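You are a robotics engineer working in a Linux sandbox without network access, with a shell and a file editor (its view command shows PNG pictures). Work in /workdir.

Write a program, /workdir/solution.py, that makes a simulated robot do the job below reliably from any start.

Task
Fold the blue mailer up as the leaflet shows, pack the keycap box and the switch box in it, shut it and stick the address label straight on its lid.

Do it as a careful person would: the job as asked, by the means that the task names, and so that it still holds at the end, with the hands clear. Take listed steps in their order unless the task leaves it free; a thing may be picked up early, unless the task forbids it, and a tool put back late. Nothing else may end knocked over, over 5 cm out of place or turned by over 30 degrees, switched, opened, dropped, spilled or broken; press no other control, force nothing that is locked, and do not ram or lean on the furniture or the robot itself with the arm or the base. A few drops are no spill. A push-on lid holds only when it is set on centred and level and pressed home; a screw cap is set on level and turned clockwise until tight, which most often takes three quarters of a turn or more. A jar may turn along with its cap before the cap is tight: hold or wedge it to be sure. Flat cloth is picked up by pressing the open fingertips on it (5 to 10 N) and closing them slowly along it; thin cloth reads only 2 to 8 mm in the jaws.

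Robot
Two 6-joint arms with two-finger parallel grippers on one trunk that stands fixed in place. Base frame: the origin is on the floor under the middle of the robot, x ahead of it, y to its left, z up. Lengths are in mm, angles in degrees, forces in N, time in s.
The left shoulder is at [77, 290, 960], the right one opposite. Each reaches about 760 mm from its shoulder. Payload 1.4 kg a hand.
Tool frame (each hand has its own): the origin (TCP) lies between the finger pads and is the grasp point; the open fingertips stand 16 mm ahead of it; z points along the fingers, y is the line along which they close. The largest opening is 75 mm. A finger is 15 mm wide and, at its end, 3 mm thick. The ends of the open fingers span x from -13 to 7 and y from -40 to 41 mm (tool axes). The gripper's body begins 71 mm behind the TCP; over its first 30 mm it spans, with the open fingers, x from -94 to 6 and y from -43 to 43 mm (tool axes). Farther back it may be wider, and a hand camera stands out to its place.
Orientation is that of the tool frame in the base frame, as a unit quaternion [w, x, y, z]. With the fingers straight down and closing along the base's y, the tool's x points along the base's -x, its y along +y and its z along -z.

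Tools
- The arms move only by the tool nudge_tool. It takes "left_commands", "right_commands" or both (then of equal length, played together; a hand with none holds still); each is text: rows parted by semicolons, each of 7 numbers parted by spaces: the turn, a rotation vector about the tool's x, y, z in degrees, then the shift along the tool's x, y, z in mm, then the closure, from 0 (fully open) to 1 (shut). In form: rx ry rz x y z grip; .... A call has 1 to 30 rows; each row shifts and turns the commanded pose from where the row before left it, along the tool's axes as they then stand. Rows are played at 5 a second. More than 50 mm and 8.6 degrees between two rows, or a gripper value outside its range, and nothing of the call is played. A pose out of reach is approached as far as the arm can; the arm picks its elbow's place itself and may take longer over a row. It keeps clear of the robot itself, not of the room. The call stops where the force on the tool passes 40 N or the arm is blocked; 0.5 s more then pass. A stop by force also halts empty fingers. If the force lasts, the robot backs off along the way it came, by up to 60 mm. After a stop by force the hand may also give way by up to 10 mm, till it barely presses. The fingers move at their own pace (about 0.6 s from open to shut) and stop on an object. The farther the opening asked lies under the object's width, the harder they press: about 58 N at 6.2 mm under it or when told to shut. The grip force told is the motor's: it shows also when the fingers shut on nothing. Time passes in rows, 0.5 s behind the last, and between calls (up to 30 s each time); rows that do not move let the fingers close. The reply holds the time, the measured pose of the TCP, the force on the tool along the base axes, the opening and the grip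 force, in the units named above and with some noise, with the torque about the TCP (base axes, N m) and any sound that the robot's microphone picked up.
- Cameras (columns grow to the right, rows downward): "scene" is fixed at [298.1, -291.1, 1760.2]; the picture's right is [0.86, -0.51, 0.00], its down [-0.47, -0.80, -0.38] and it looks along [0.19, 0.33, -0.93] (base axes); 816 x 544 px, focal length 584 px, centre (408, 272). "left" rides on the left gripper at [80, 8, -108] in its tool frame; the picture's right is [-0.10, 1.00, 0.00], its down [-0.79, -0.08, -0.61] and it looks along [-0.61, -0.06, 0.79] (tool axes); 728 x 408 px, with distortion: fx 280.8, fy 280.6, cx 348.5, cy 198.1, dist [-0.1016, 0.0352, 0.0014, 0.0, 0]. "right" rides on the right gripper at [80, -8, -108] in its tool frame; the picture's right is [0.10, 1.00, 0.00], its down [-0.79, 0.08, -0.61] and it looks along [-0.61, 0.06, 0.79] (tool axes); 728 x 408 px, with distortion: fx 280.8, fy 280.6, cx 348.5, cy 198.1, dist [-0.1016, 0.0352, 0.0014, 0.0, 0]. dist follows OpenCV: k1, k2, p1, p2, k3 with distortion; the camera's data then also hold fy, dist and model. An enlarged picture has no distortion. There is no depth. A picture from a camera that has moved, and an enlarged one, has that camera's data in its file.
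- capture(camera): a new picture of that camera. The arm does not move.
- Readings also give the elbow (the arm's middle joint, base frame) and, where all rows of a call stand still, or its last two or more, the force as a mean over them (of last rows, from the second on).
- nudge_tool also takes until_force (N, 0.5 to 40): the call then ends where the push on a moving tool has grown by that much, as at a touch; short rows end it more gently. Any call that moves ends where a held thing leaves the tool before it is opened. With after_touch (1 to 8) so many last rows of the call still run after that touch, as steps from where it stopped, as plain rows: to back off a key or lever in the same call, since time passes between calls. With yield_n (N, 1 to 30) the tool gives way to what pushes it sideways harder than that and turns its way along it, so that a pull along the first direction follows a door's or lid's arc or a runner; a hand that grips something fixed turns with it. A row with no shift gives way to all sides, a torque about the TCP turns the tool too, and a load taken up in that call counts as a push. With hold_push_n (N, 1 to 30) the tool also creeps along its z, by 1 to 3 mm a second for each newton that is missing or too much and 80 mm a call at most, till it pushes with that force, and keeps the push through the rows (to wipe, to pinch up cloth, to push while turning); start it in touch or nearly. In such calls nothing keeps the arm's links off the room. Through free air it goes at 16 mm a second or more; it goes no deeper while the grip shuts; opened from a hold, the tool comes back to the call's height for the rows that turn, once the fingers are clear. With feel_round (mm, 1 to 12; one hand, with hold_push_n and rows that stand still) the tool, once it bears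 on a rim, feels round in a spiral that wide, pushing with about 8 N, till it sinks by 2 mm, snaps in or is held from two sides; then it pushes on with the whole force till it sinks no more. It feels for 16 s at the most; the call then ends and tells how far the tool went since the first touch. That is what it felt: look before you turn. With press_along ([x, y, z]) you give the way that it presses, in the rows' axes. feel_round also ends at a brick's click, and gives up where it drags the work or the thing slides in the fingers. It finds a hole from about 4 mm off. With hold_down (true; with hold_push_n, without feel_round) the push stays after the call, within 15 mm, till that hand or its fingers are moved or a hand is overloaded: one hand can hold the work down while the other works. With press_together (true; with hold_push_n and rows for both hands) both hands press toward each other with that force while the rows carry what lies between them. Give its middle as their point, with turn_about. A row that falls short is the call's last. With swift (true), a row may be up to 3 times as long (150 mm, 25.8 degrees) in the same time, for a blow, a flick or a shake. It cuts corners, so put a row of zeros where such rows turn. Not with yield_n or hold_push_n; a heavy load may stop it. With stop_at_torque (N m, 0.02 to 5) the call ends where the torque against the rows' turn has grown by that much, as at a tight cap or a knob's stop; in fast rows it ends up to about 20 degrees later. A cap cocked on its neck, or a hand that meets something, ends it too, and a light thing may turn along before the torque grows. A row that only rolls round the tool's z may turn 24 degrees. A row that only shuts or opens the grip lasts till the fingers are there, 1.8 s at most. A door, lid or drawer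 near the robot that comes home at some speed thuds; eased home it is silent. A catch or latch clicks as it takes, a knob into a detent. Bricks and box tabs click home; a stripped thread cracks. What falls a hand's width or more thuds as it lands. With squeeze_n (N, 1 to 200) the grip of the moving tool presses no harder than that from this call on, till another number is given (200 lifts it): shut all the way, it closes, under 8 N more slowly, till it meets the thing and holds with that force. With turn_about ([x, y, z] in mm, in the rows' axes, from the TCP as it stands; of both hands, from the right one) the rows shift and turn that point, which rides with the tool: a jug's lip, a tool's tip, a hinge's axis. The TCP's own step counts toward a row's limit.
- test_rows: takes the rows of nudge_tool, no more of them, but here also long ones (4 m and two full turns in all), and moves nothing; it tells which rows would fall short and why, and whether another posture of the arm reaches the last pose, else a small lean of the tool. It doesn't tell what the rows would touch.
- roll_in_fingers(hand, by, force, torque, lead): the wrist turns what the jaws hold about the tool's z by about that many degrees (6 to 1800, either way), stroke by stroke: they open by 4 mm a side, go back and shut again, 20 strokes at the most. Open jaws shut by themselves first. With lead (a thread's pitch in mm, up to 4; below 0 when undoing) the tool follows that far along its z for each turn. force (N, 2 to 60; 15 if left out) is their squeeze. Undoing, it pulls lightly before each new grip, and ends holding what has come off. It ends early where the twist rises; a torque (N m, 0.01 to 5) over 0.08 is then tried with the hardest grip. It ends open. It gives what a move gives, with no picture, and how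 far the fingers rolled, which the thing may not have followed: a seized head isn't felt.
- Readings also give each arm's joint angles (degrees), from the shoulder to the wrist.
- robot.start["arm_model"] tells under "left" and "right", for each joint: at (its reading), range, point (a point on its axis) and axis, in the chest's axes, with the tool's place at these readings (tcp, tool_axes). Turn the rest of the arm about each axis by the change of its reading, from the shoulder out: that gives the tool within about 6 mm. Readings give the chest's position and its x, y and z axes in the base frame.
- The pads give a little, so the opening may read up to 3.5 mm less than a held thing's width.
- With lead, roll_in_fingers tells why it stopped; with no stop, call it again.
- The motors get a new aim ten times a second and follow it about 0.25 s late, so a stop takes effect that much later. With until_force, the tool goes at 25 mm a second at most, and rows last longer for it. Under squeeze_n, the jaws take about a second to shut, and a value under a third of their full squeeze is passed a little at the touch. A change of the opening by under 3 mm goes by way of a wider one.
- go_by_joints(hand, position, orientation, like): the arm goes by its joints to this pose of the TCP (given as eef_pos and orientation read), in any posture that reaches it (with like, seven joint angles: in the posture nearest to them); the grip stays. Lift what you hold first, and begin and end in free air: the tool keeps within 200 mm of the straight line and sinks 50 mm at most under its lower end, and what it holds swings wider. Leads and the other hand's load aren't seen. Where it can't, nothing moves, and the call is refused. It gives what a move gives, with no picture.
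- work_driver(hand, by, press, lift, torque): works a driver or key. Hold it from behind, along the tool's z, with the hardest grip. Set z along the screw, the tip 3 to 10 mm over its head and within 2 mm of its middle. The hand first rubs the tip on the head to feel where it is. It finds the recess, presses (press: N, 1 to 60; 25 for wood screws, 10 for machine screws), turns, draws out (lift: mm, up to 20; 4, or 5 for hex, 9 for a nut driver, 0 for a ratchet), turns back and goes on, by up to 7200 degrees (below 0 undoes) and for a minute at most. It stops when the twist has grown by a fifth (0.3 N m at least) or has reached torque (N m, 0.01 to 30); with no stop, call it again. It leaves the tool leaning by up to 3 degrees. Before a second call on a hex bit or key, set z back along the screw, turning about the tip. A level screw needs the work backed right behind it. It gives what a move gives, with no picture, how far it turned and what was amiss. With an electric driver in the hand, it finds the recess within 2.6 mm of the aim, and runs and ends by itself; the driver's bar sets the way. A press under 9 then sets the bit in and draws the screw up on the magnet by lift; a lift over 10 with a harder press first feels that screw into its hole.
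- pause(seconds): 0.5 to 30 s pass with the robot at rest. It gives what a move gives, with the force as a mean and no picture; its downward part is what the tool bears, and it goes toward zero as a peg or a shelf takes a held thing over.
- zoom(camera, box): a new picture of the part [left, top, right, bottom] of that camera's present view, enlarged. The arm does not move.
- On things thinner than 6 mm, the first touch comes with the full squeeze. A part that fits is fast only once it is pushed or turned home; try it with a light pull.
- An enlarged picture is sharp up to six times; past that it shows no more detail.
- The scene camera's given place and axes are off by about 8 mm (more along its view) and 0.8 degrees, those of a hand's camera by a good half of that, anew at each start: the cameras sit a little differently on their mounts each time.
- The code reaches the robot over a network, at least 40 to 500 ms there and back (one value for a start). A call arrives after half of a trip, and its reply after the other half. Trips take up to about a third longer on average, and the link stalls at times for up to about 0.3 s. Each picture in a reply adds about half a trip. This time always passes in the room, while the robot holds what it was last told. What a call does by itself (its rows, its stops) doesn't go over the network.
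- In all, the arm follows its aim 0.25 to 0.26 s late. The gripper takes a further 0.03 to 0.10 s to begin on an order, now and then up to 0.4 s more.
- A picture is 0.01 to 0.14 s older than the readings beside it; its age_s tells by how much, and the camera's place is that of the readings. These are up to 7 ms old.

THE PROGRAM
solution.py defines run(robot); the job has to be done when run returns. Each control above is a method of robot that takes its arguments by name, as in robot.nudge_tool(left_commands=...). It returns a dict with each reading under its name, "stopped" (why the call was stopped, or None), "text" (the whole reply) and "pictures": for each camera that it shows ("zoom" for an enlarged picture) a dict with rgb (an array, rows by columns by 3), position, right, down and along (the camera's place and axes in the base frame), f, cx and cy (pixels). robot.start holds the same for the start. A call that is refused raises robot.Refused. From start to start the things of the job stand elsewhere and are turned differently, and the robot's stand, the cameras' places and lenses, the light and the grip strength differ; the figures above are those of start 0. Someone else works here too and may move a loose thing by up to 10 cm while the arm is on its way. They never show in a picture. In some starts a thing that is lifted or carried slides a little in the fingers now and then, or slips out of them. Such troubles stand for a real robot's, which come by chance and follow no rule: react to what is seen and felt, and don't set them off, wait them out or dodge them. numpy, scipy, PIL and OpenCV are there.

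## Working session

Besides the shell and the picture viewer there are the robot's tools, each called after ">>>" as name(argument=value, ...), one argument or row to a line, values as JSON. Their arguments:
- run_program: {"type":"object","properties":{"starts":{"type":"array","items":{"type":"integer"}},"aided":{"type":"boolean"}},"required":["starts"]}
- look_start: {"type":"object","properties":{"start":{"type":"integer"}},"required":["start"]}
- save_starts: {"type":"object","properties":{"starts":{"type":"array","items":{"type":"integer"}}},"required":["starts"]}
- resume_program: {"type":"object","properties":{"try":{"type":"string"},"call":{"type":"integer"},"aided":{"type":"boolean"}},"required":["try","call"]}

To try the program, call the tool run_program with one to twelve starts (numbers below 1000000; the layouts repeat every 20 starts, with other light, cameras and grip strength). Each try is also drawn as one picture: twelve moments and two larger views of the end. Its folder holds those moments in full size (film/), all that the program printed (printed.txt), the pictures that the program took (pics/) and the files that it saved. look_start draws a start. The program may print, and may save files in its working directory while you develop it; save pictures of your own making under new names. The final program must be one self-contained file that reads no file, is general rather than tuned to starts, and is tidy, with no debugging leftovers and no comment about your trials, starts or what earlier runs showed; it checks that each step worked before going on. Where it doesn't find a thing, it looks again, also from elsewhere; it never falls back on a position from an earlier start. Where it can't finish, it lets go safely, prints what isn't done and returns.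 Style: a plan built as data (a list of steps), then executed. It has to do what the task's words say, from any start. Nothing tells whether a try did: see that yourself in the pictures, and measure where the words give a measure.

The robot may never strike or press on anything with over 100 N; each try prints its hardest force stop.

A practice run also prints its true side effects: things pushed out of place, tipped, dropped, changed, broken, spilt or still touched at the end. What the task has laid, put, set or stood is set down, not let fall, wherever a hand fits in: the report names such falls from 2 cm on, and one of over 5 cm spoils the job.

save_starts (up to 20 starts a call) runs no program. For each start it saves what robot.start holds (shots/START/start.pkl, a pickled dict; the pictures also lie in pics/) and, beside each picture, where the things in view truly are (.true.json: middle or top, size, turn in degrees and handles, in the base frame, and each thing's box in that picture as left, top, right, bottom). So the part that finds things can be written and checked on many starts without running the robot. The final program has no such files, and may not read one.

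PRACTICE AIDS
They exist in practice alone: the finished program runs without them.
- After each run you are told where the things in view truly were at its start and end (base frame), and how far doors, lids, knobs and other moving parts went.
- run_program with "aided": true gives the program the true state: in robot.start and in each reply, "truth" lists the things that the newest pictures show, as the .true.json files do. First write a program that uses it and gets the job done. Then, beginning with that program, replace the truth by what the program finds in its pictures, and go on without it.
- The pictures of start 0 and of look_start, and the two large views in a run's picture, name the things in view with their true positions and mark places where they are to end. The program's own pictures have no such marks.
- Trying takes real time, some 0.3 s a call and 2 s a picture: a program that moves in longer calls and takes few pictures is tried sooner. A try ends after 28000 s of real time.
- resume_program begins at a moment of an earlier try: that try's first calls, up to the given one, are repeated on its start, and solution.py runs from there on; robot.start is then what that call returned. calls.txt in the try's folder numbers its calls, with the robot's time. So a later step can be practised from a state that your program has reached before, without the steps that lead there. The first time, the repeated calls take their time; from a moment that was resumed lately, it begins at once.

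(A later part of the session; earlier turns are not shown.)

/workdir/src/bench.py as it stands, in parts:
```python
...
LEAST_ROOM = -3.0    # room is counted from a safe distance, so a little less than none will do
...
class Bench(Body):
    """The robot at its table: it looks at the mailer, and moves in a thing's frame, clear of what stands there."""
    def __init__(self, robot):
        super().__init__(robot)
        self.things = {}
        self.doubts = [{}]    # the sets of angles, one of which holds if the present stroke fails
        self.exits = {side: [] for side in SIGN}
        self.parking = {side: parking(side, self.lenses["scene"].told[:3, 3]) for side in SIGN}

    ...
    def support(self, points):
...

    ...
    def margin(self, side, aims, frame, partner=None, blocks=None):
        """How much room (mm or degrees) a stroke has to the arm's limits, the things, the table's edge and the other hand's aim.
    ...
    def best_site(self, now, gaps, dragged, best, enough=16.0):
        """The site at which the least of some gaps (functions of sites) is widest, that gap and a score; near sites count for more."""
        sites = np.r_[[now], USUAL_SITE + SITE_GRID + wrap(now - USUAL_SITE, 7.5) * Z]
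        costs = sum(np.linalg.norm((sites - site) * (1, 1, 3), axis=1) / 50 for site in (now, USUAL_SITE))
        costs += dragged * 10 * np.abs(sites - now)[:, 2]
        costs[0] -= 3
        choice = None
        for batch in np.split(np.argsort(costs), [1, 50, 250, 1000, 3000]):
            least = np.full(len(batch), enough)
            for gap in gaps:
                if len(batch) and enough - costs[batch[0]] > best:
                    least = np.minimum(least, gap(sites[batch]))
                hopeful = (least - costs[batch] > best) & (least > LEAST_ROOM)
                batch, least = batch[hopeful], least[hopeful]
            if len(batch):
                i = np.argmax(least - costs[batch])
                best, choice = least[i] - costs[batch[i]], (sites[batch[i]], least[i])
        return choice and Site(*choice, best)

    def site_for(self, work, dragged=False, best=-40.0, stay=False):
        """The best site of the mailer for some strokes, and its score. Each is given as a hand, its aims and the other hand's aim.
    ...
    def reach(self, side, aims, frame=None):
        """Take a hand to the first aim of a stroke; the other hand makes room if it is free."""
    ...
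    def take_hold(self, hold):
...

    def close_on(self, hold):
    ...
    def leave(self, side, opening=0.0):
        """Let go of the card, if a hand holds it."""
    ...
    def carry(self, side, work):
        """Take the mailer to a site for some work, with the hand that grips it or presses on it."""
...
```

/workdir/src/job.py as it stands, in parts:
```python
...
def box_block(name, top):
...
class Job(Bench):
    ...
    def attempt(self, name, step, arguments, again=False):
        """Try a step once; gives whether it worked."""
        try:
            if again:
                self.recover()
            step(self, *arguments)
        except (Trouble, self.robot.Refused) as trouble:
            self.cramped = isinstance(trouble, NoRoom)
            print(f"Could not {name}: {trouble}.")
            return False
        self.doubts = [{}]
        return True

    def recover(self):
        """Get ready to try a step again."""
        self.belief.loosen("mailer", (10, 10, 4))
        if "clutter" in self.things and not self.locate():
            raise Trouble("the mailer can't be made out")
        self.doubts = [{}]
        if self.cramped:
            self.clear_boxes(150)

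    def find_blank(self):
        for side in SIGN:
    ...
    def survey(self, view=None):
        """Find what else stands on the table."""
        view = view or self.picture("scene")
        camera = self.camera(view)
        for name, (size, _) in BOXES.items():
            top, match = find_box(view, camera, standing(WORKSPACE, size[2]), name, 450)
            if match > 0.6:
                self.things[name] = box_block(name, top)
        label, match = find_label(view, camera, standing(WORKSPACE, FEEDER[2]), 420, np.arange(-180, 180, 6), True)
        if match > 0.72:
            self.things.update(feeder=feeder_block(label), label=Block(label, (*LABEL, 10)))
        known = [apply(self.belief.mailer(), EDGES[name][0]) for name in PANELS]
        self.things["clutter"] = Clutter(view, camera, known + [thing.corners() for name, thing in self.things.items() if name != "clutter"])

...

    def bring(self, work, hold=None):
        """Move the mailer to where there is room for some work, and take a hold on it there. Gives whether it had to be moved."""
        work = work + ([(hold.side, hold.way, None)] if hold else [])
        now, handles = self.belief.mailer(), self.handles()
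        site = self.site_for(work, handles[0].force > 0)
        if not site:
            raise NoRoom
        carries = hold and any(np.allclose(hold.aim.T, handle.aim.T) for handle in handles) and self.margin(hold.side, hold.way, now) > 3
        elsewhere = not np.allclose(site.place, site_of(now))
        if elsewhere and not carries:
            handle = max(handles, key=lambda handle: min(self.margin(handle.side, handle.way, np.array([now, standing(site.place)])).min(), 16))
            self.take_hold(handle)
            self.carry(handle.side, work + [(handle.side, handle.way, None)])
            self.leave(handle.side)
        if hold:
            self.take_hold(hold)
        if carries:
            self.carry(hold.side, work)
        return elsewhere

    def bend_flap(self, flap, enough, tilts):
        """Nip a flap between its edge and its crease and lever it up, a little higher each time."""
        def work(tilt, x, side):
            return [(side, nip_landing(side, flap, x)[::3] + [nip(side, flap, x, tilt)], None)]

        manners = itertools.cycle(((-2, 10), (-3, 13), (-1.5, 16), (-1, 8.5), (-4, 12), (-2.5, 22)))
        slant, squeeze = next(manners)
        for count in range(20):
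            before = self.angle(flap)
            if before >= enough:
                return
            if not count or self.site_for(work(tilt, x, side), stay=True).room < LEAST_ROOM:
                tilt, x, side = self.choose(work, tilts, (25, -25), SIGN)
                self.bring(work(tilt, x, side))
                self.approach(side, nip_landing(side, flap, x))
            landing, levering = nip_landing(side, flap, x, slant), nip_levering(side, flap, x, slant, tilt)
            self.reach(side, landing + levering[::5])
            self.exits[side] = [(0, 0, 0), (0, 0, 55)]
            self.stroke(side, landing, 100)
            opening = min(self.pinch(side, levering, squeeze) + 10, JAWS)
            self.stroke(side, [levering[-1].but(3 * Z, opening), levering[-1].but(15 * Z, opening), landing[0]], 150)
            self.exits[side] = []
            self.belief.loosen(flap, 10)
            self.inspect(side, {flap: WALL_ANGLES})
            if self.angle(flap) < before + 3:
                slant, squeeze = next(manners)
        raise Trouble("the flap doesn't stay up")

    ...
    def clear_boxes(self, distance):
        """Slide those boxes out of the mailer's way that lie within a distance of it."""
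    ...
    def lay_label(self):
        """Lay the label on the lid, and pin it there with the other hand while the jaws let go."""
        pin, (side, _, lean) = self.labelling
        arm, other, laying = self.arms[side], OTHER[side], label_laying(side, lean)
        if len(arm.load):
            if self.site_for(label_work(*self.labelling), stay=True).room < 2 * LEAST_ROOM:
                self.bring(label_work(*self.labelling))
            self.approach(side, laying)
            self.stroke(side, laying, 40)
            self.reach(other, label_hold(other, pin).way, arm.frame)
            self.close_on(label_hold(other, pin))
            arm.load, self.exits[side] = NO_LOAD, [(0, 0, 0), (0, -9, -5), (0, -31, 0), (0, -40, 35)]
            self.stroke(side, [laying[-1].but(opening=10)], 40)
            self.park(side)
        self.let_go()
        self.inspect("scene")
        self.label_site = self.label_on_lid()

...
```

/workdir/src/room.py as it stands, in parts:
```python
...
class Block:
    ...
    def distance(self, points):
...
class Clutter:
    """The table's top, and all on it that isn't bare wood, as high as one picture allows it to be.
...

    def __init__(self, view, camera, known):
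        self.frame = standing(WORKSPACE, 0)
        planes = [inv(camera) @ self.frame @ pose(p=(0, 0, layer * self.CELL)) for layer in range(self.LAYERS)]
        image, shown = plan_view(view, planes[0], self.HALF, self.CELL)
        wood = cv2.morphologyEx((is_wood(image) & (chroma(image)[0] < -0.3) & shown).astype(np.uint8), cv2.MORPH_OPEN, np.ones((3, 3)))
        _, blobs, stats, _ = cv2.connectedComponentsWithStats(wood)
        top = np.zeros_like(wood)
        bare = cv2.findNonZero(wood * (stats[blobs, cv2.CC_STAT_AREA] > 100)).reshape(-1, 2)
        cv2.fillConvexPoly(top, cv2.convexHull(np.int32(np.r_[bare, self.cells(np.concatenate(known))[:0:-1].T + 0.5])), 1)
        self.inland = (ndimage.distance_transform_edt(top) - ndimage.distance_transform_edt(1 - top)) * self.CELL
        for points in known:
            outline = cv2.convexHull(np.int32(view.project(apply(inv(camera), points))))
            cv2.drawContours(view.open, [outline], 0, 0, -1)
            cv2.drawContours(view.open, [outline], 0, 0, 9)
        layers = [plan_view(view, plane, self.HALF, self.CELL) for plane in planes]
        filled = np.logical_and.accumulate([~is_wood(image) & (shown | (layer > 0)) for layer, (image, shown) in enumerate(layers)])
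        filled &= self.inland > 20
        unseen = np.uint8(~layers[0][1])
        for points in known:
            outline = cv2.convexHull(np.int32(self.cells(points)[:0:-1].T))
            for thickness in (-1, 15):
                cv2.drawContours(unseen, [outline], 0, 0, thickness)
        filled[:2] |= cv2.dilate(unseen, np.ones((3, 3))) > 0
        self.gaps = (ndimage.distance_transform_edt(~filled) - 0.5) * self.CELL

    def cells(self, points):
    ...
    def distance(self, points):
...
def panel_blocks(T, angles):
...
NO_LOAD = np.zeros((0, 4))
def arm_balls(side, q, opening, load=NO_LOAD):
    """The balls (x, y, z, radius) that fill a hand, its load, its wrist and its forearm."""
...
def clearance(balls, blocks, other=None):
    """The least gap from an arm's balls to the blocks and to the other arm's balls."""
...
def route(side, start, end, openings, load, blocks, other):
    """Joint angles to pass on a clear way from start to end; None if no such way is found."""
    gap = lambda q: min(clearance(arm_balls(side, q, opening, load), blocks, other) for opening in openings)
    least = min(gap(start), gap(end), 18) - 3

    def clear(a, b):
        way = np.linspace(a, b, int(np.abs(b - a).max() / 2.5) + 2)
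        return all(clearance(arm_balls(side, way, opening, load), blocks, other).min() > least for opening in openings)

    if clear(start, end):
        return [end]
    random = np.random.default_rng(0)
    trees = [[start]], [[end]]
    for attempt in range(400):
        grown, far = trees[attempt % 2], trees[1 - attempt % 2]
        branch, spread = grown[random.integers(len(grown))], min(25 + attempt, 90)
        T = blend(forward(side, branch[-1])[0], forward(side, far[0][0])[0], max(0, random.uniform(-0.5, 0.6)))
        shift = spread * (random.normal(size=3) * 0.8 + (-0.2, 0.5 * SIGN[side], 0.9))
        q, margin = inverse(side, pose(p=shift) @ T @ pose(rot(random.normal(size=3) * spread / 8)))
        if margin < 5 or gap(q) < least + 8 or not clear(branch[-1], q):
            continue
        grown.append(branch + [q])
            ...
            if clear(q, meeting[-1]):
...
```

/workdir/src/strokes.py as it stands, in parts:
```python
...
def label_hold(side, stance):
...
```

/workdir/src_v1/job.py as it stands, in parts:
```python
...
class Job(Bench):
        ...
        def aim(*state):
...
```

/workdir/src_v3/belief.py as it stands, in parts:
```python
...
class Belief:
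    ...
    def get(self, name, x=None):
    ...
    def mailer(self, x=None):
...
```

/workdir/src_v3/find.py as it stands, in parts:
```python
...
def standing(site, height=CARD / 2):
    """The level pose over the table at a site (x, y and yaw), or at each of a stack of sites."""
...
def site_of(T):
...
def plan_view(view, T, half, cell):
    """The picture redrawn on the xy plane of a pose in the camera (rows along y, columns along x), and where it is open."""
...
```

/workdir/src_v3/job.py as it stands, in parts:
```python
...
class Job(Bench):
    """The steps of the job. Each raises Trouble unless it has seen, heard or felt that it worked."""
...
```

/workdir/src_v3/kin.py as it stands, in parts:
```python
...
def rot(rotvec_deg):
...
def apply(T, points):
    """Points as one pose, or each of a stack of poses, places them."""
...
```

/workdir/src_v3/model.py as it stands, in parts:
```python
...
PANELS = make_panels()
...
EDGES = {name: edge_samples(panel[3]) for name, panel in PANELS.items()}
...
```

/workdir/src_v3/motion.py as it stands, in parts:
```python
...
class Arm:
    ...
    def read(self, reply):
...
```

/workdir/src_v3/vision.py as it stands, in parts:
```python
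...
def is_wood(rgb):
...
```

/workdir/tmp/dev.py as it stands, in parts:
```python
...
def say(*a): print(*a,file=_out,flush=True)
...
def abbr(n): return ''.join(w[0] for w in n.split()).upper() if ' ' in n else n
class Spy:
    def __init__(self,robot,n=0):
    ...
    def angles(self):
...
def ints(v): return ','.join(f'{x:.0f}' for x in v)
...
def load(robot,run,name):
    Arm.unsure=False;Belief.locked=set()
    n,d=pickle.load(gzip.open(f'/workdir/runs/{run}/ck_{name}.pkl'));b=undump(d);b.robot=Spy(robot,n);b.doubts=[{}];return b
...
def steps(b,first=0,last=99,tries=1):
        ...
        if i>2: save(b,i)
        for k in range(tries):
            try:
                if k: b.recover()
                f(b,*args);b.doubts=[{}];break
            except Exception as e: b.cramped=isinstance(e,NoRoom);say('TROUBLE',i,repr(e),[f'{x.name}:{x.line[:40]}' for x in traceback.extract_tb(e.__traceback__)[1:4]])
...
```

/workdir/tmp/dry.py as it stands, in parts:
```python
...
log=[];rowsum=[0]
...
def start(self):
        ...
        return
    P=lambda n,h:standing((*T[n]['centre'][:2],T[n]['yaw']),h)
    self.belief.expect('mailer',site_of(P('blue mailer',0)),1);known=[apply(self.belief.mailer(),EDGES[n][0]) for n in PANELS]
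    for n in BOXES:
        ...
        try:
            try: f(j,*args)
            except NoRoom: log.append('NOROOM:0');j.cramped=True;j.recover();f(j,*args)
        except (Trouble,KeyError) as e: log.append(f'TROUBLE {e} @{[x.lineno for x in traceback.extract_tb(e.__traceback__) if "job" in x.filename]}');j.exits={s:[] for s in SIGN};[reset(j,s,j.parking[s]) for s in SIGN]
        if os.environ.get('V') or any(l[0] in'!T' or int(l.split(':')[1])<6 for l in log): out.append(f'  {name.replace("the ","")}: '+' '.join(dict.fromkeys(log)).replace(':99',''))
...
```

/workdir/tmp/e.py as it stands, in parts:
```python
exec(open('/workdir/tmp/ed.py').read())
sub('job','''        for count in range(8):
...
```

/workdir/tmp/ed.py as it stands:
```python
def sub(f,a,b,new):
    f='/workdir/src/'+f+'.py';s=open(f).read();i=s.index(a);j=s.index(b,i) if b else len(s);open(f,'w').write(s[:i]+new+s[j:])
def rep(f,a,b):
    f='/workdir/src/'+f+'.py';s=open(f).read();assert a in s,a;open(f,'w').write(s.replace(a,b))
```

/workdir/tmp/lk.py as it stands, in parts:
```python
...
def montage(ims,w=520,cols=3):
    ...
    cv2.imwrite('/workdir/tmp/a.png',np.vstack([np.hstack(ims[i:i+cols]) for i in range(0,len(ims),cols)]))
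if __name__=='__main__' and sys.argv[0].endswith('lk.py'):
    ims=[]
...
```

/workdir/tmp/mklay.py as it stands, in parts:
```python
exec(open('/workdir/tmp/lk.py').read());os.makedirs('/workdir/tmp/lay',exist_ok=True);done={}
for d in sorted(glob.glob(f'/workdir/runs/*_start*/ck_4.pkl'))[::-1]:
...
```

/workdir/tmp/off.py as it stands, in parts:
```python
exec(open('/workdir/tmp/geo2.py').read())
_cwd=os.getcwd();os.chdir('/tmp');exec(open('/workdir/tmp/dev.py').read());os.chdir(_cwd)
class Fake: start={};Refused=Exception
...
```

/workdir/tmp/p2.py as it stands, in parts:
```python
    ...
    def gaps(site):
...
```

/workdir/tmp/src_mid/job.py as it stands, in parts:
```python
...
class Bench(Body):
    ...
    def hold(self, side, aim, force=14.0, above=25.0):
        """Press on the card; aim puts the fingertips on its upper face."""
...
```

View /workdir/tmp/a.png

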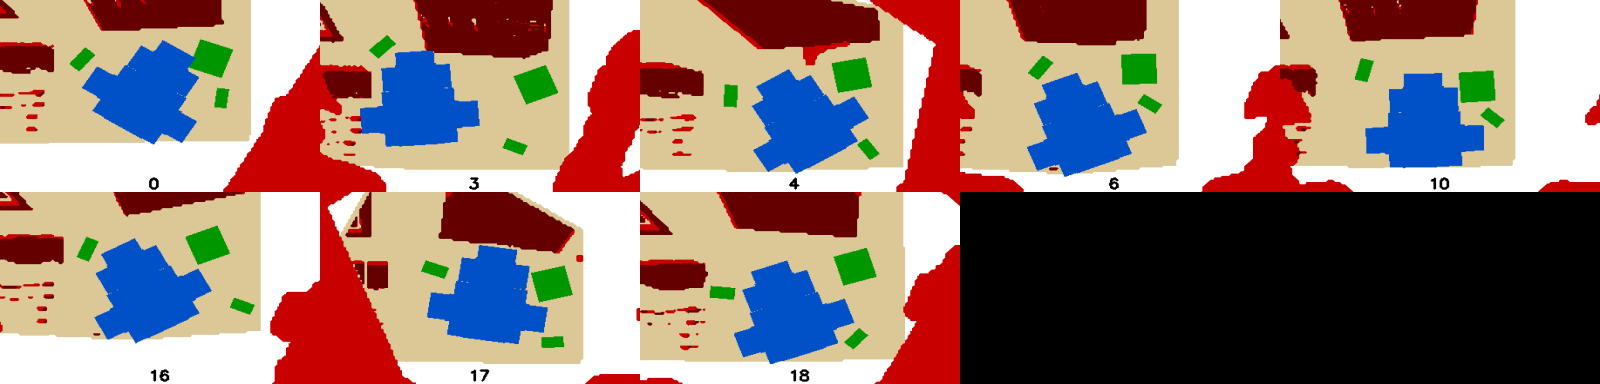

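```bash
cd /workdir && python3 - <<'EOF'
exec(open('tmp/ed.py').read())
rep('room','''        filled &= self.inland > 20
''','''        image, shown = plan_view(view, planes[0], 4 * self.HALF, self.CELL / 4)
        thin = cv2.morphologyEx(np.uint8(~is_wood(image) & shown), cv2.MORPH_OPEN, np.ones((2, 2)))
        filled[0] |= cv2.dilate(thin, np.ones((4, 4)))[::4, ::4] > 0
        filled &= self.inland > 20
''')
rep('room','cv2.dilate(unseen, np.ones((3, 3)))','cv2.dilate(unseen, np.ones((5, 5)))')
EOF
python3 tmp/mklay.py; ls tmp/lay | tr '\n' ' '; (./dry $(seq 0 19) > tmp/dry_all.txt 2>&1 &)
```

```text
109_4 ksflc; 109_17 ksflc; 109_16 ksflc; 109_0 ksflc; 105_6 ksflc; 105_3 ksflc; 105_18 ksflc; 105_10 ksflc; 0.pkl 1.pkl 10.pkl 11.pkl 12.pkl 13.pkl 14.pkl 15.pkl 16.pkl 17.pkl 18.pkl 19.pkl 2.pkl 3.pkl 4.pkl 5.pkl 6.pkl 7.pkl 8.pkl 9.pkl 
```

View /workdir/tmp/a.png

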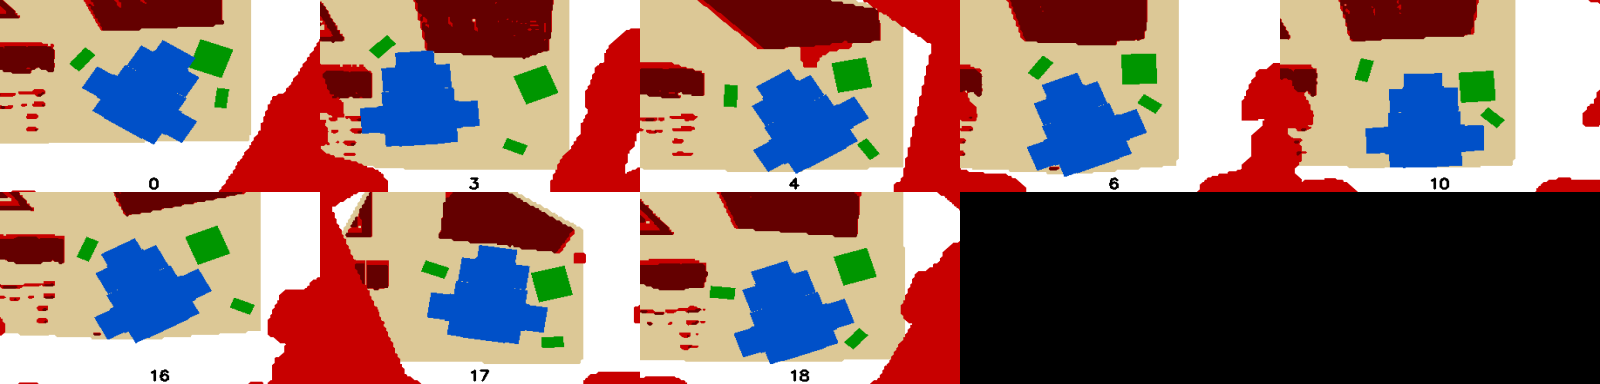

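```bash
cd /workdir && python3 - <<'EOF'
exec(open('tmp/ed.py').read())
rep('room','def __init__(self, view, camera, known):','def __init__(self, view, camera, panels, things):\n        known = panels + things')
rep('room','self.cells(np.concatenate(known))[:0:-1]','self.cells(np.concatenate(panels[:1] + things))[:0:-1]')
rep('job','''        known = [apply(self.belief.mailer(), EDGES[name][0]) for name in PANELS]
        self.things["clutter"] = Clutter(view, camera, known + [''','''        panels = [apply(self.belief.mailer(), EDGES[name][0]) for name in PANELS]
        self.things["clutter"] = Clutter(view, camera, panels, [''')
s=open('tmp/dev.py').read()
s=s.replace("        for k in range(tries):\n","        if b.robot.t>TMAX: say('TIME');return\n        for k in range(tries):\n")
s+='''TMAX=1150
def lab(b,l=''):
    F=b.robot.fresh;t=F.get('address label');m=F.get('blue mailer')
    if t: say('     label',l,{k:v for k,v in t.items() if k in('centre','yaw','tilt')},*(['rel',ints(rot((0,0,-m['yaw']))@np.subtract(t['centre'],m['centre'])),t['yaw']-m['yaw']] if m else []),{abbr(k):round(v) for k,v in b.robot.angles().items() if k in('lid','front','tuck')})
'''
open('tmp/dev.py','w').write(s)
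EOF
cat > tmp/full.py <<'EOF'
def run(robot):
    b=Job(Spy(robot))
    if steps(b,0,99,3): lab(b)
EOF
./mk tmp/full.py; sleep 100; cat tmp/dry_0.txt tmp/dry_1.txt | cut -c1-250
```

```text
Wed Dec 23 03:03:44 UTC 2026
0 cpu 12 robot s 725
1 cpu 38 robot s 714 
  fold left side: <0> [305,55,-127]:7 !r346[12, -3, 69, 85]
  fold right side: <1> [305,250,-60]:4:2.0clut,2.3clut,3.0clut TROUBLE the left hand can't get there @[328, 167]
  pack keycap box: slidel[-60. -60.]:0 [320,70,-127]:16 [365,130,-105]:16
  pack switch box: slidel[ 0. 20.]:0 TROUBLE the switch box can't be gripped @[462, 450]
```

```bash
cd /workdir && while pgrep -f tmp/dry.py >/dev/null; do sleep 5; done; sleep 1; cat tmp/dry_all.txt
```

```text
0 cpu 12 robot s 725
1 cpu 38 robot s 714 
  fold left side: <0> [305,55,-127]:7 !r346[12, -3, 69, 85]
  fold right side: <1> [305,250,-60]:4:2.0clut,2.3clut,3.0clut TROUBLE the left hand can't get there @[328, 167]
  pack keycap box: slidel[-60. -60.]:0 [320,70,-127]:16 [365,130,-105]:16
  pack switch box: slidel[ 0. 20.]:0 TROUBLE the switch box can't be gripped @[462, 450]
2 cpu 73 robot s 508 
  bend front wall's edge up: NOROOM:0 slidel[-20.  40.]:0 !r153[18, 26, -3, 399] slider[ 20. -40.]:0 !r55[21, 47, -3, 407] !r399[28, 62, -3, 434] TROUBLE there is no room on the table for this @[188, 153]
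  raise front wall: NOROOM:0 TROUBLE there is no room on the table for this @[210, 153]
  stand tuck flap up: <00l> [237,105,-79]:-0:0.0clut,0.1clut
  lift lid: [237,105,-79]:14 <10l> [260,130,-56]:4:card-keyc,2.0clut
  raise back wall: <10l> NOROOM:0 slidel[20.  0.]:0 [260,130,-56]:16 TROUBLE there is no room on the table for this @[256, 239]
  fold left ears in: NOROOM:0 TROUBLE there is no room on the table for this @[270, 162]
  fold right ears in: NOROOM:0 TROUBLE there is no room on the table for this @[270, 162]
  fold left side: NOROOM:0 TROUBLE there is no room on the table for this @[327, 153]
  fold right side: NOROOM:0 TROUBLE there is no room on the table for this @[327, 153]
  pack keycap box: slidel[ 40. -20.]:0 [365,130,-56]:16 slidel[-80.  20.]:0
  pack switch box: slider[  0. 160.]:0
  fold tuck flap over: NOROOM:0 TROUBLE there is no room on the table for this @[487, 153]
  fold right wing in: NOROOM:0 TROUBLE there is no room on the table for this @[515, 153]
3 cpu 20 robot s 770 
  pack keycap box: !l117[19, 188, -25, 132] slidel[ -60. -120.]:0 !l55[27, 238, -5, 195]
  pack switch box: !r117[24, 38, 84, -17]
4 cpu 34 robot s 846 
  raise front wall: <00l> [335,10,-59]:4:card-clut,1.1feed,2.1feed,0.0trunk [335,9,-59]:4:card-clut,1.1feed,2.1feed,0.0trunk
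  stand tuck flap up: <00l> [260,-35,-44]:15 [290,70,-81]:7 !l117[10, 131, 54, -7] !l117[13, 131, 57, -7]
  lift lid: [275,100,-96]:15 !l117[20, 3, 74, 448] !l117[20, 3, 74, 386] !l155[19, 4, 35, 484] [290,115,-104]:10 <00l> [290,40,-66]:5:card-clut
  pack switch box: slider[80. 20.]:0
  lay label on lid: !r642[-60, 23, 120, 15]
5 cpu 16 robot s 769 
  stand tuck flap up: <00l> [365,-35,-37]:16 [350,-5,-45]:3:1.0j6,0.1keyc,1.1j6,2.0j6 [350,-5,-45]:3:1.0j6,0.1keyc,2.0j6,1.1j6
  pack keycap box: !l117[16, 151, 13, 1] slidel[  0. -60.]:0 !l117[19, 147, 46, -6]
6 cpu 27 robot s 807 
  pack switch box: slider[  0. -20.]:0
7 cpu 39 robot s 838 
  fold right side: NOROOM:0 slider[  0. -60.]:0 <0> [380,55,-101]:2:0.0trunk,0.1trunk,card-feed,card-labe
  pack keycap box: slidel[-40. -60.]:0
  pack switch box: slider[40.  0.]:0
8 cpu 36 robot s 900 
  raise front wall: <11r> [350,115,-127]:4:1.1clut,2.1clut,1.0j4,2.0j4 [350,111,-127]:2:1.1clut,2.1clut,1.0j4,2.0j4 !r220[45, 50, 165, 1] !l221[8, 213, 7, 1]
  lift lid: [260,85,-127]:16 [275,70,-127]:7 <01r> [275,85,-127]:16 !l183[10, 149, 124, 1]
  pack keycap box: [380,70,-90]:16 !l183[10, 149, 118, -50]
  pack switch box: slider[ 0. 80.]:0
  lay label on lid: !r642[-59, 10, 218, 15]
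9 cpu 50 robot s 844 
  bend front wall's edge up: <00l> [335,25,-78]:4:card-keyc,0.1trunk [332,22,-78]:4:0.1trunk,card-keyc
  stand tuck flap up: <00l> [260,-5,-70]:15 [275,-5,-63]:5:1.1trunk,2.0trunk,card-feed [275,10,-48]:16
  lift lid: [260,25,-115]:16 NOROOM:0 !l153[35, 231, -2, 509] slidel[ 80. 120.]:0 !l55[19, 230, -2, 522] !l399[16, 230, -2, 595] [275,10,-48]:16 <11l> [275,10,-48]:15
  fold left side: <0> [320,-80,-130]:3:2.1j3,2.0clut,0.1clut,2.4trunk !r346[9, -1, 49, 88]
  pack keycap box: !l117[13, 184, -7, 9] slidel[-20. -60.]:0 [380,85,-85]:16
  pack switch box: TROUBLE 'switch box' @[459, 414]
10 cpu 22 robot s 756 
  fold tuck flap over: <1r> [380,70,-96]:16 !l117[11, 189, 30, 1]
11 cpu 30 robot s 742 
  find boxes and label: !r117[25, 139, -9, 469] slider[-80. -40.]:0
  fold right side: <0> [335,205,-52]:16 TROUBLE the left hand can't get there @[328, 167]
  pack switch box: slider[60.  0.]:0 [365,40,-104]:16
  fold tuck flap over: <1r> [365,40,-104]:14 !l117[9, 179, 30, -23]
12 cpu 27 robot s 827 
  fold left side: <0> [380,130,-89]:5:1.3trunk,0.2clut
  pack keycap box: !l117[11, 156, 30, -34] slidel[-40. -40.]:0 !l117[20, 169, 58, -48]
  pack switch box: !r117[18, 176, -7, 186] slider[ 0. 60.]:0
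  fold right wing in: <01> [425,100,-96]:16 !r117[27, 158, 0, 179]
  take label: <10> [395,85,-59]:16 !r117[10, 173, -9, 205]
  lay label on lid: !r183[10, 137, -9, 325]
13 cpu 44 robot s 889 
  raise back wall: <01r> NOROOM:0 !l153[64, 218, -4, 454] slidel[ 40. 160.]:0 !l55[66, 222, -4, 481] !l399[67, 251, -4, 585] [305,55,-130]:16 <00l> [425,100,-84]:16
  fold left ears in: [410,70,-100]:16 !l117[32, 141, 36, -2]
  fold right side: <0> [365,160,-62]:16 !l117[24, 74, 2, -48]
  pack keycap box: !l117[35, 150, 15, -13] slidel[-140.  100.]:0 [380,85,-77]:16
  pack switch box: slider[-20.  60.]:0
14 cpu 47 robot s 817 
  pack keycap box: [380,85,-85]:16 !l183[10, 154, 236, -32]
15 cpu 32 robot s 819 
  bend front wall's edge up: <01l> [305,25,-68]:0:card-feed,0.1trunk,0.0trunk [303,24,-68]:-1:0.1trunk,card-feed,0.0trunk
  raise front wall: NOROOM:0 slidel[120.  80.]:0 <00l> [350,115,-68]:16
  fold left ears in: [410,100,-91]:16 !l117[33, 43, 87, 2]
  pack keycap box: !l117[27, 155, 87, -38]
  pack switch box: slider[80.  0.]:0
16 cpu 40 robot s 769 
  calibrate left arm: !l117[27, 125, -17, 398]
  fold left side: <0> [395,-65,-114]:10 !r117[29, 171, 50, -14]
  fold right wing in: <01> [455,100,-99]:16 !l117[19, 134, -5, 1]
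17 cpu 27 robot s 778 
  pack keycap box: !l117[16, 129, 36, -37]
18 cpu 39 robot s 781 
  raise front wall: <00l> [345,37,-70]:16 !r117[32, 128, 61, -5]
  pack keycap box: slidel[-100. -100.]:0
  pack switch box: !r117[25, 49, 114, -2] slider[60.  0.]:0
19 cpu 51 robot s 828 
  pack switch box: slider[60. 40.]:0 !r117[24, 60, 33, 1]
```

```bash
cd /workdir && sed -n '117p;55p;153p;155p;183p' src/bench.py; sed -n '167p;183p;642p;414p;459p' src/job.py; cat > tmp/lay.py <<'EOF'
exec(open('/workdir/tmp/lk.py').read().split("if __name__")[0])
def laymap(things,site,angles={},label=''):
    g=np.mgrid[750:100:-2,550:-450:-2,745:746].transpose(1,2,3,0)[:,:,0].astype(float)
    im=np.full(g.shape[:2]+(3,),255,np.uint8);im[things['clutter'].support(g)>0]=(150,200,220)
    for h,c in((0,250),(40,190),(100,130),(200,70)): im[things['clutter'].distance(g+(0,0,h))<1]=(0,0,c)
    for k,t in things.items():
        if k!='clutter': im[t.distance(g)<0]=(0,150,0)
    for bl in panel_blocks(standing(site),angles): m=bl.distance(g)<3;im[m]=im[m]//2+(120,40,0)
    im[g[...,0]<163]//=2
    im[(g[...,0]%100==0)&(g[...,1]%20==0)]=0;im[(g[...,1]%100==0)&(g[...,0]%20==0)]=0;im[g[...,1]==0]=0
    cv2.putText(im,label,(170,315),0,.6,(255,255,255),2);return im
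if sys.argv[0].endswith('lay.py'):
    ims=[]
    for n in sys.argv[1:]:
        d=pickle.load(open(f'/workdir/tmp/lay/{n}.pkl','rb'));site=d.pop('site');th={}
        for k,v in d.items(): c=Clutter if k=='clutter' else Block;o=c.__new__(c);o.__dict__.update(v);th[k]=o
        ims.append(laymap(th,site,label=n))
    montage(ims,500,3)
EOF
python3 tmp/lay.py 1 2 7 9 11 15; python3 - <<'EOF'
import cv2,numpy as np
a=cv2.imread('/workdir/tmp/a.png');b=np.hstack([cv2.resize(cv2.imread(f'/workdir/shots/{n}/pics/000_scene.png'),(750,500)) for n in(1,2)]);cv2.imwrite('/workdir/tmp/a.png',np.vstack([a,b]))
EOF
```

```text
        """
        self.travel(side, aims[0], self.blocks())
            self.stroke(side, [hold.way[0], aim.but(8 * Z), aim.but(1.5 * Z), aim.but(1.5 * Z, force=-hold.force * Z), aim.but(1.5 * Z, force=hold.way[1].force)], 110)
        self.stroke(side, hold.way, 100)
            self.travel(side, Aim(self.parking[side], self.arms[side].aim.opening), self.blocks())
            self.take_hold(handle)
        for count in range(20):
        corners = apply(inv(self.belief.mailer()) @ self.things[name].T, rectangle(*BOXES[name][0][:2]))
            if self.is_packed(name):
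            self.stroke(side, [laying[-1].but(opening=10)], 40)
```

View /workdir/tmp/a.png

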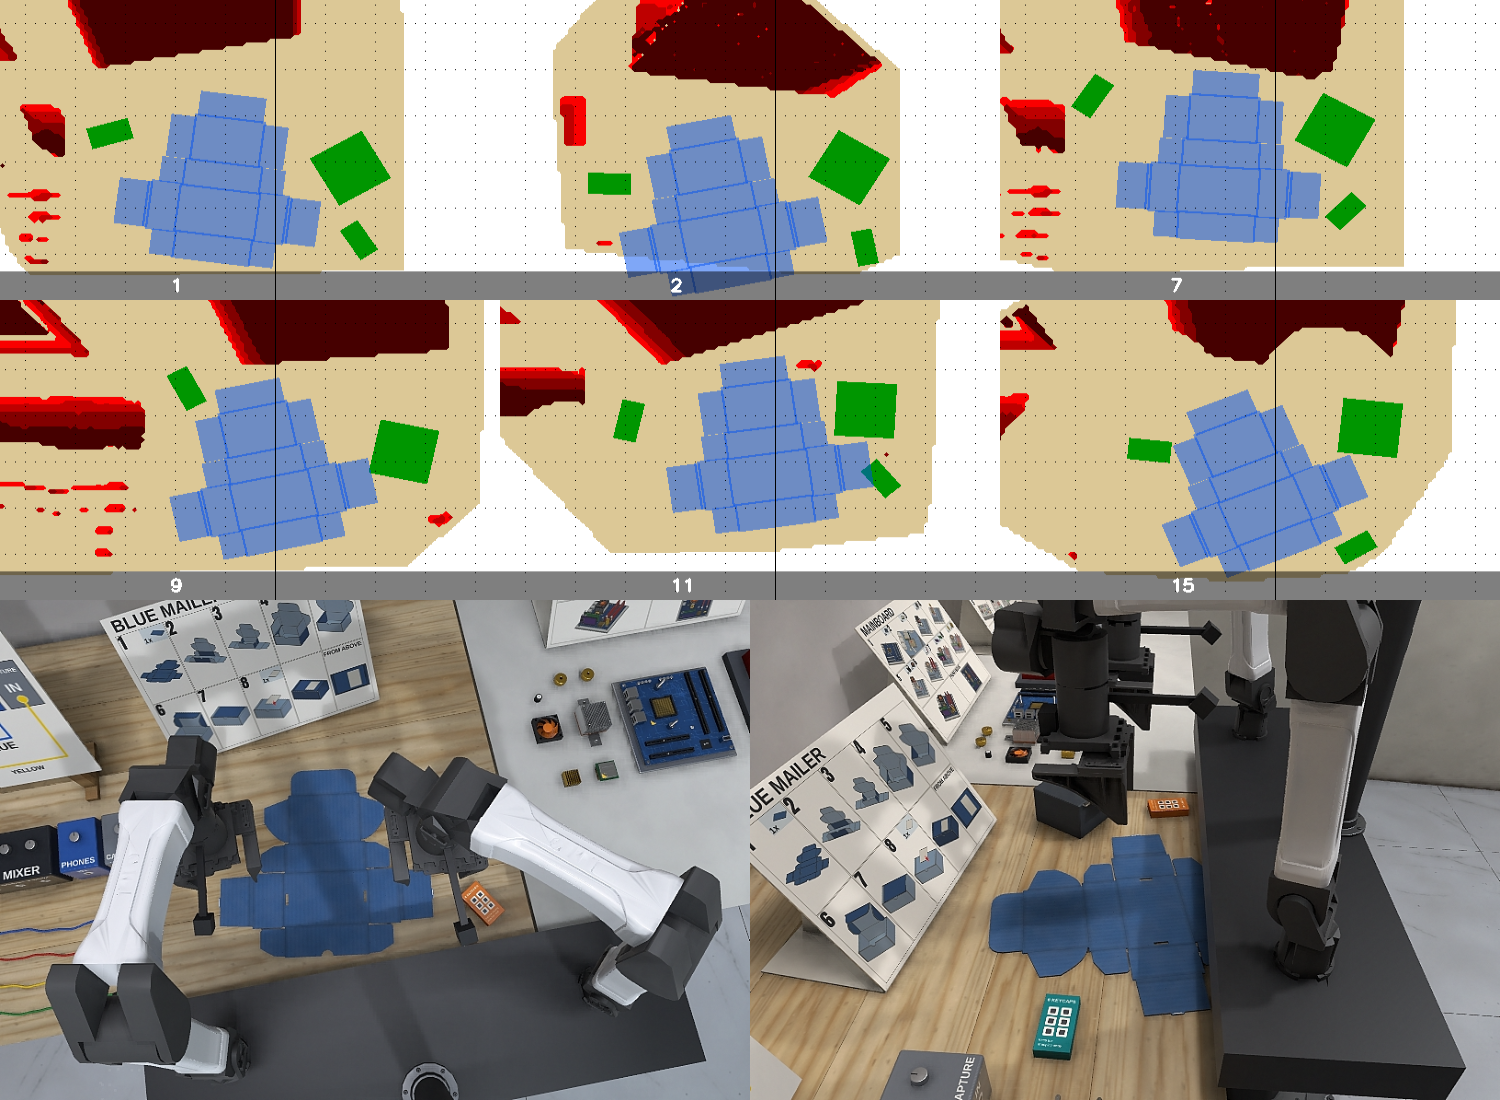

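```bash
cd /workdir && python3 - <<'EOF'
exec(open('tmp/ed.py').read())
sub('room','    gap = lambda q','    if clear(start, end):','''    def gaps(q):
        """The least gap to each block and to the other arm, over a stack of joint angles."""
        balls = np.concatenate([arm_balls(side, q, opening, load) for opening in openings])
        return np.array([clearance(balls, [block]).min() for block in blocks] + [clearance(balls, [], other).min()])

    def clear(a, b):
        return (gaps(np.linspace(a, b, int(np.abs(b - a).max() / 2.5) + 2)) > least).all()

    at_ends = gaps(np.array([start, end]))
    least = np.minimum(at_ends, at_ends.min().clip(5, 18)) - 3
''')
rep('room','gap(q) < least + 8','(gaps(q[None]) < least + 8).any()')
sub('job','    def bring(','    def bend_flap(','''    def shift(self, work, place):
        """Move the mailer to a site for some work; in two stages if no handle can be reached both here and there."""
        def move(handle, work):
            self.take_hold(handle)
            self.carry(handle.side, work + [(handle.side, handle.way, None)])
            self.leave(handle.side)

        handles, frames = self.handles(), np.array([self.belief.mailer(), standing(place)])
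        rooms = np.array([self.margin(handle.side, handle.way, frames) for handle in handles]).clip(max=16)
        for i in np.argsort(-rooms.min(1), kind="stable"):
            handle = handles[i]
            if rooms[i, 0] > self.least_room and self.site_for(work + [(handle.side, handle.way, None)], handle.force > 0):
                return move(handle, work)
        first, last = (handles[i] for i in (rooms + rooms[:, ::-1] / 20).argmax(0))
        move(first, [(last.side, last.way, None)])
        move(last, work)

    def bring(self, work, hold=None):
        """Move the mailer to where there is room for some work, and take a hold on it there. Gives whether it had to be moved."""
        work = work + ([(hold.side, hold.way, None)] if hold else [])
        now, handles = self.belief.mailer(), self.handles()
        site = self.site_for(work, handles[0].force > 0)
        if not site:
            raise NoRoom
        carries = hold and any(np.allclose(hold.aim.T, handle.aim.T) for handle in handles) and self.margin(hold.side, hold.way, now) > 3
        elsewhere = not np.allclose(site.place, site_of(now))
        if elsewhere and not carries:
            self.shift(work, site.place)
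        if hold:
            self.take_hold(hold)
        if carries:
            self.carry(hold.side, work)
        return elsewhere

''')
rep('job','''            self.reach(other, label_hold(other, pin).way, arm.frame)
            self.close_on(label_hold(other, pin))
            arm.load, self.exits[side] = NO_LOAD, [(0, 0, 0), (0, -9, -5), (0, -31, 0), (0, -40, 35)]
''','''            arm.load, self.exits[side] = NO_LOAD, [(0, 0, 0), (0, -9, -5), (0, -31, 0), (0, -40, 35)]
            with contextlib.suppress(Trouble):
                self.reach(other, label_hold(other, pin).way, arm.frame)
                self.close_on(label_hold(other, pin))
''')
rep('job','LEAST_ROOM','self.least_room')
rep('bench','least > LEAST_ROOM','least > self.least_room')
rep('bench','''        self.things = {}
''','''        self.things, self.least_room = {}, LEAST_ROOM
''')
rep('job','''        self.doubts = [{}]
        return True
''','''        self.doubts, self.least_room = [{}], LEAST_ROOM
        return True
''')
rep('job','''        if self.cramped:
            self.clear_boxes(150)
''','''        if self.cramped:
            self.clear_boxes(150)
            self.least_room -= 3
''')
s=open('tmp/dev.py').read().replace('f(b,*args);b.doubts=[{}];break','f(b,*args);b.doubts=[{}];b.least_room=LEAST_ROOM;break').replace('Arm.unsure=False;','Arm.unsure=False;Bench.least_room=LEAST_ROOM;Job.cramped=False;');open('tmp/dev.py','w').write(s)
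s=open('tmp/dry.py').read().replace('''            try: f(j,*args)
            except NoRoom: log.append('NOROOM:0');j.cramped=True;j.recover();f(j,*args)
''','''            j.least_room=float(os.environ.get('LR',LEAST_ROOM))
            for k in range(4):
                try: f(j,*args);break
                except NoRoom:
                    if k==3: raise
                    log.append('NOROOM:0');j.cramped=True;j.recover()
''').replace("        return\n    P=lambda","        if 'switch box' not in self.things: self.things['switch box']=box_block('switch box',standing((*T['switch box']['centre'][:2],T['switch box']['yaw']),17))\n        return\n    P=lambda");open('tmp/dry.py','w').write(s)
EOF
LR=-25 ./dry 2 1
```

```text
2 cpu 86 robot s 678 
  bend front wall's edge up: <01l> [305,115,-79]:-13:0.1trunk,0.0trunk [303,115,-79]:-15:0.1trunk
  raise front wall: <00l> [303,115,-79]:-20:0.0trunk TROUBLE the left hand can't get there @[228]
  stand tuck flap up: <00l> [260,145,-79]:-17:0.0clut,0.1clut [261,144,-79]:-19:0.0clut,0.1clut !l117[27, 159, -14, 389] !l117[18, 166, -14, 441] !l117[29, 258, -11, 467] !l117[18, 166, -11, 441] !l209[29, 245, -11, 467]
  lift lid: [261,144,-79]:-5:0.0clut,0.1clut <10l> [261,144,-79]:-5:2.0clut
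  raise back wall: <00l> [395,145,-101]:-11:1.1feed [425,160,-109]:2:card-keyc,1.1feed
  fold right ears in: [440,175,-101]:4:card-clut,0.0feed,0.2feed,1.0j6
  fold right side: <1> [290,250,-56]:-5:0.0clut,0.1clut,0.1feed [290,235,-56]:-10:0.1labe,4.0j6,0.1feed,0.0clut TROUBLE the left hand can't get there @[343, 184, 169, 160]
  pack switch box: TROUBLE the switch box can't be gripped @[477, 465]
  lay label on lid: !l117[20, 128, 65, -11]
1 cpu 62 robot s 695 
  fold left side: <0> [305,55,-127]:7 !r361[12, -3, 69, 85]
  fold right side: <1> [305,250,-60]:4:2.0clut,2.3clut,3.0clut [305,250,-60]:4:2.0clut,2.3clut,3.0clut,4.0clut TROUBLE the left hand can't get there @[343, 184, 169, 160]
  pack keycap box: slidel[-60. -60.]:0 [320,70,-127]:16 [365,130,-105]:16
  pack switch box: slidel[ 0. 20.]:0 TROUBLE the switch box can't be gripped @[477, 465]
```

```bash
cd /workdir && ls && wc -l src/* && cat mk dry && cat tmp/full.py && cat tmp/ed.py
```

```text
__pycache__
dry
last
mk
pics
runs
shots
show
solution.py
src
src_v1
src_v2
src_v3
start0
sum
tmp
     1 src/ORDER
   141 src/belief.py
   315 src/bench.py
   134 src/find.py
   714 src/job.py
   121 src/kin.py
    87 src/model.py
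   217 src/motion.py
   170 src/room.py
   255 src/strokes.py
   204 src/vision.py
  2359 total
#!/bin/bash
cd /workdir; (for f in $(cat src/ORDER); do cat src/$f; done; cat tmp/dev.py "$@") > solution.py; python3 -m py_compile solution.py; date
#!/bin/bash
cd /workdir; for s in "$@"; do echo $s; done | OMP_NUM_THREADS=1 OPENBLAS_NUM_THREADS=1 xargs -P 2 -I{} sh -c 'python3 tmp/dry.py {} > tmp/dry_{}.txt 2>&1'; for s in "$@"; do cat tmp/dry_$s.txt; done | cut -c1-${W:-220}
def run(robot):
    b=Job(Spy(robot))
    if steps(b,0,99,3): lab(b)
def sub(f,a,b,new):
    f='/workdir/src/'+f+'.py';s=open(f).read();i=s.index(a);j=s.index(b,i) if b else len(s);open(f,'w').write(s[:i]+new+s[j:])
def rep(f,a,b):
    f='/workdir/src/'+f+'.py';s=open(f).read();assert a in s,a;open(f,'w').write(s.replace(a,b))
```

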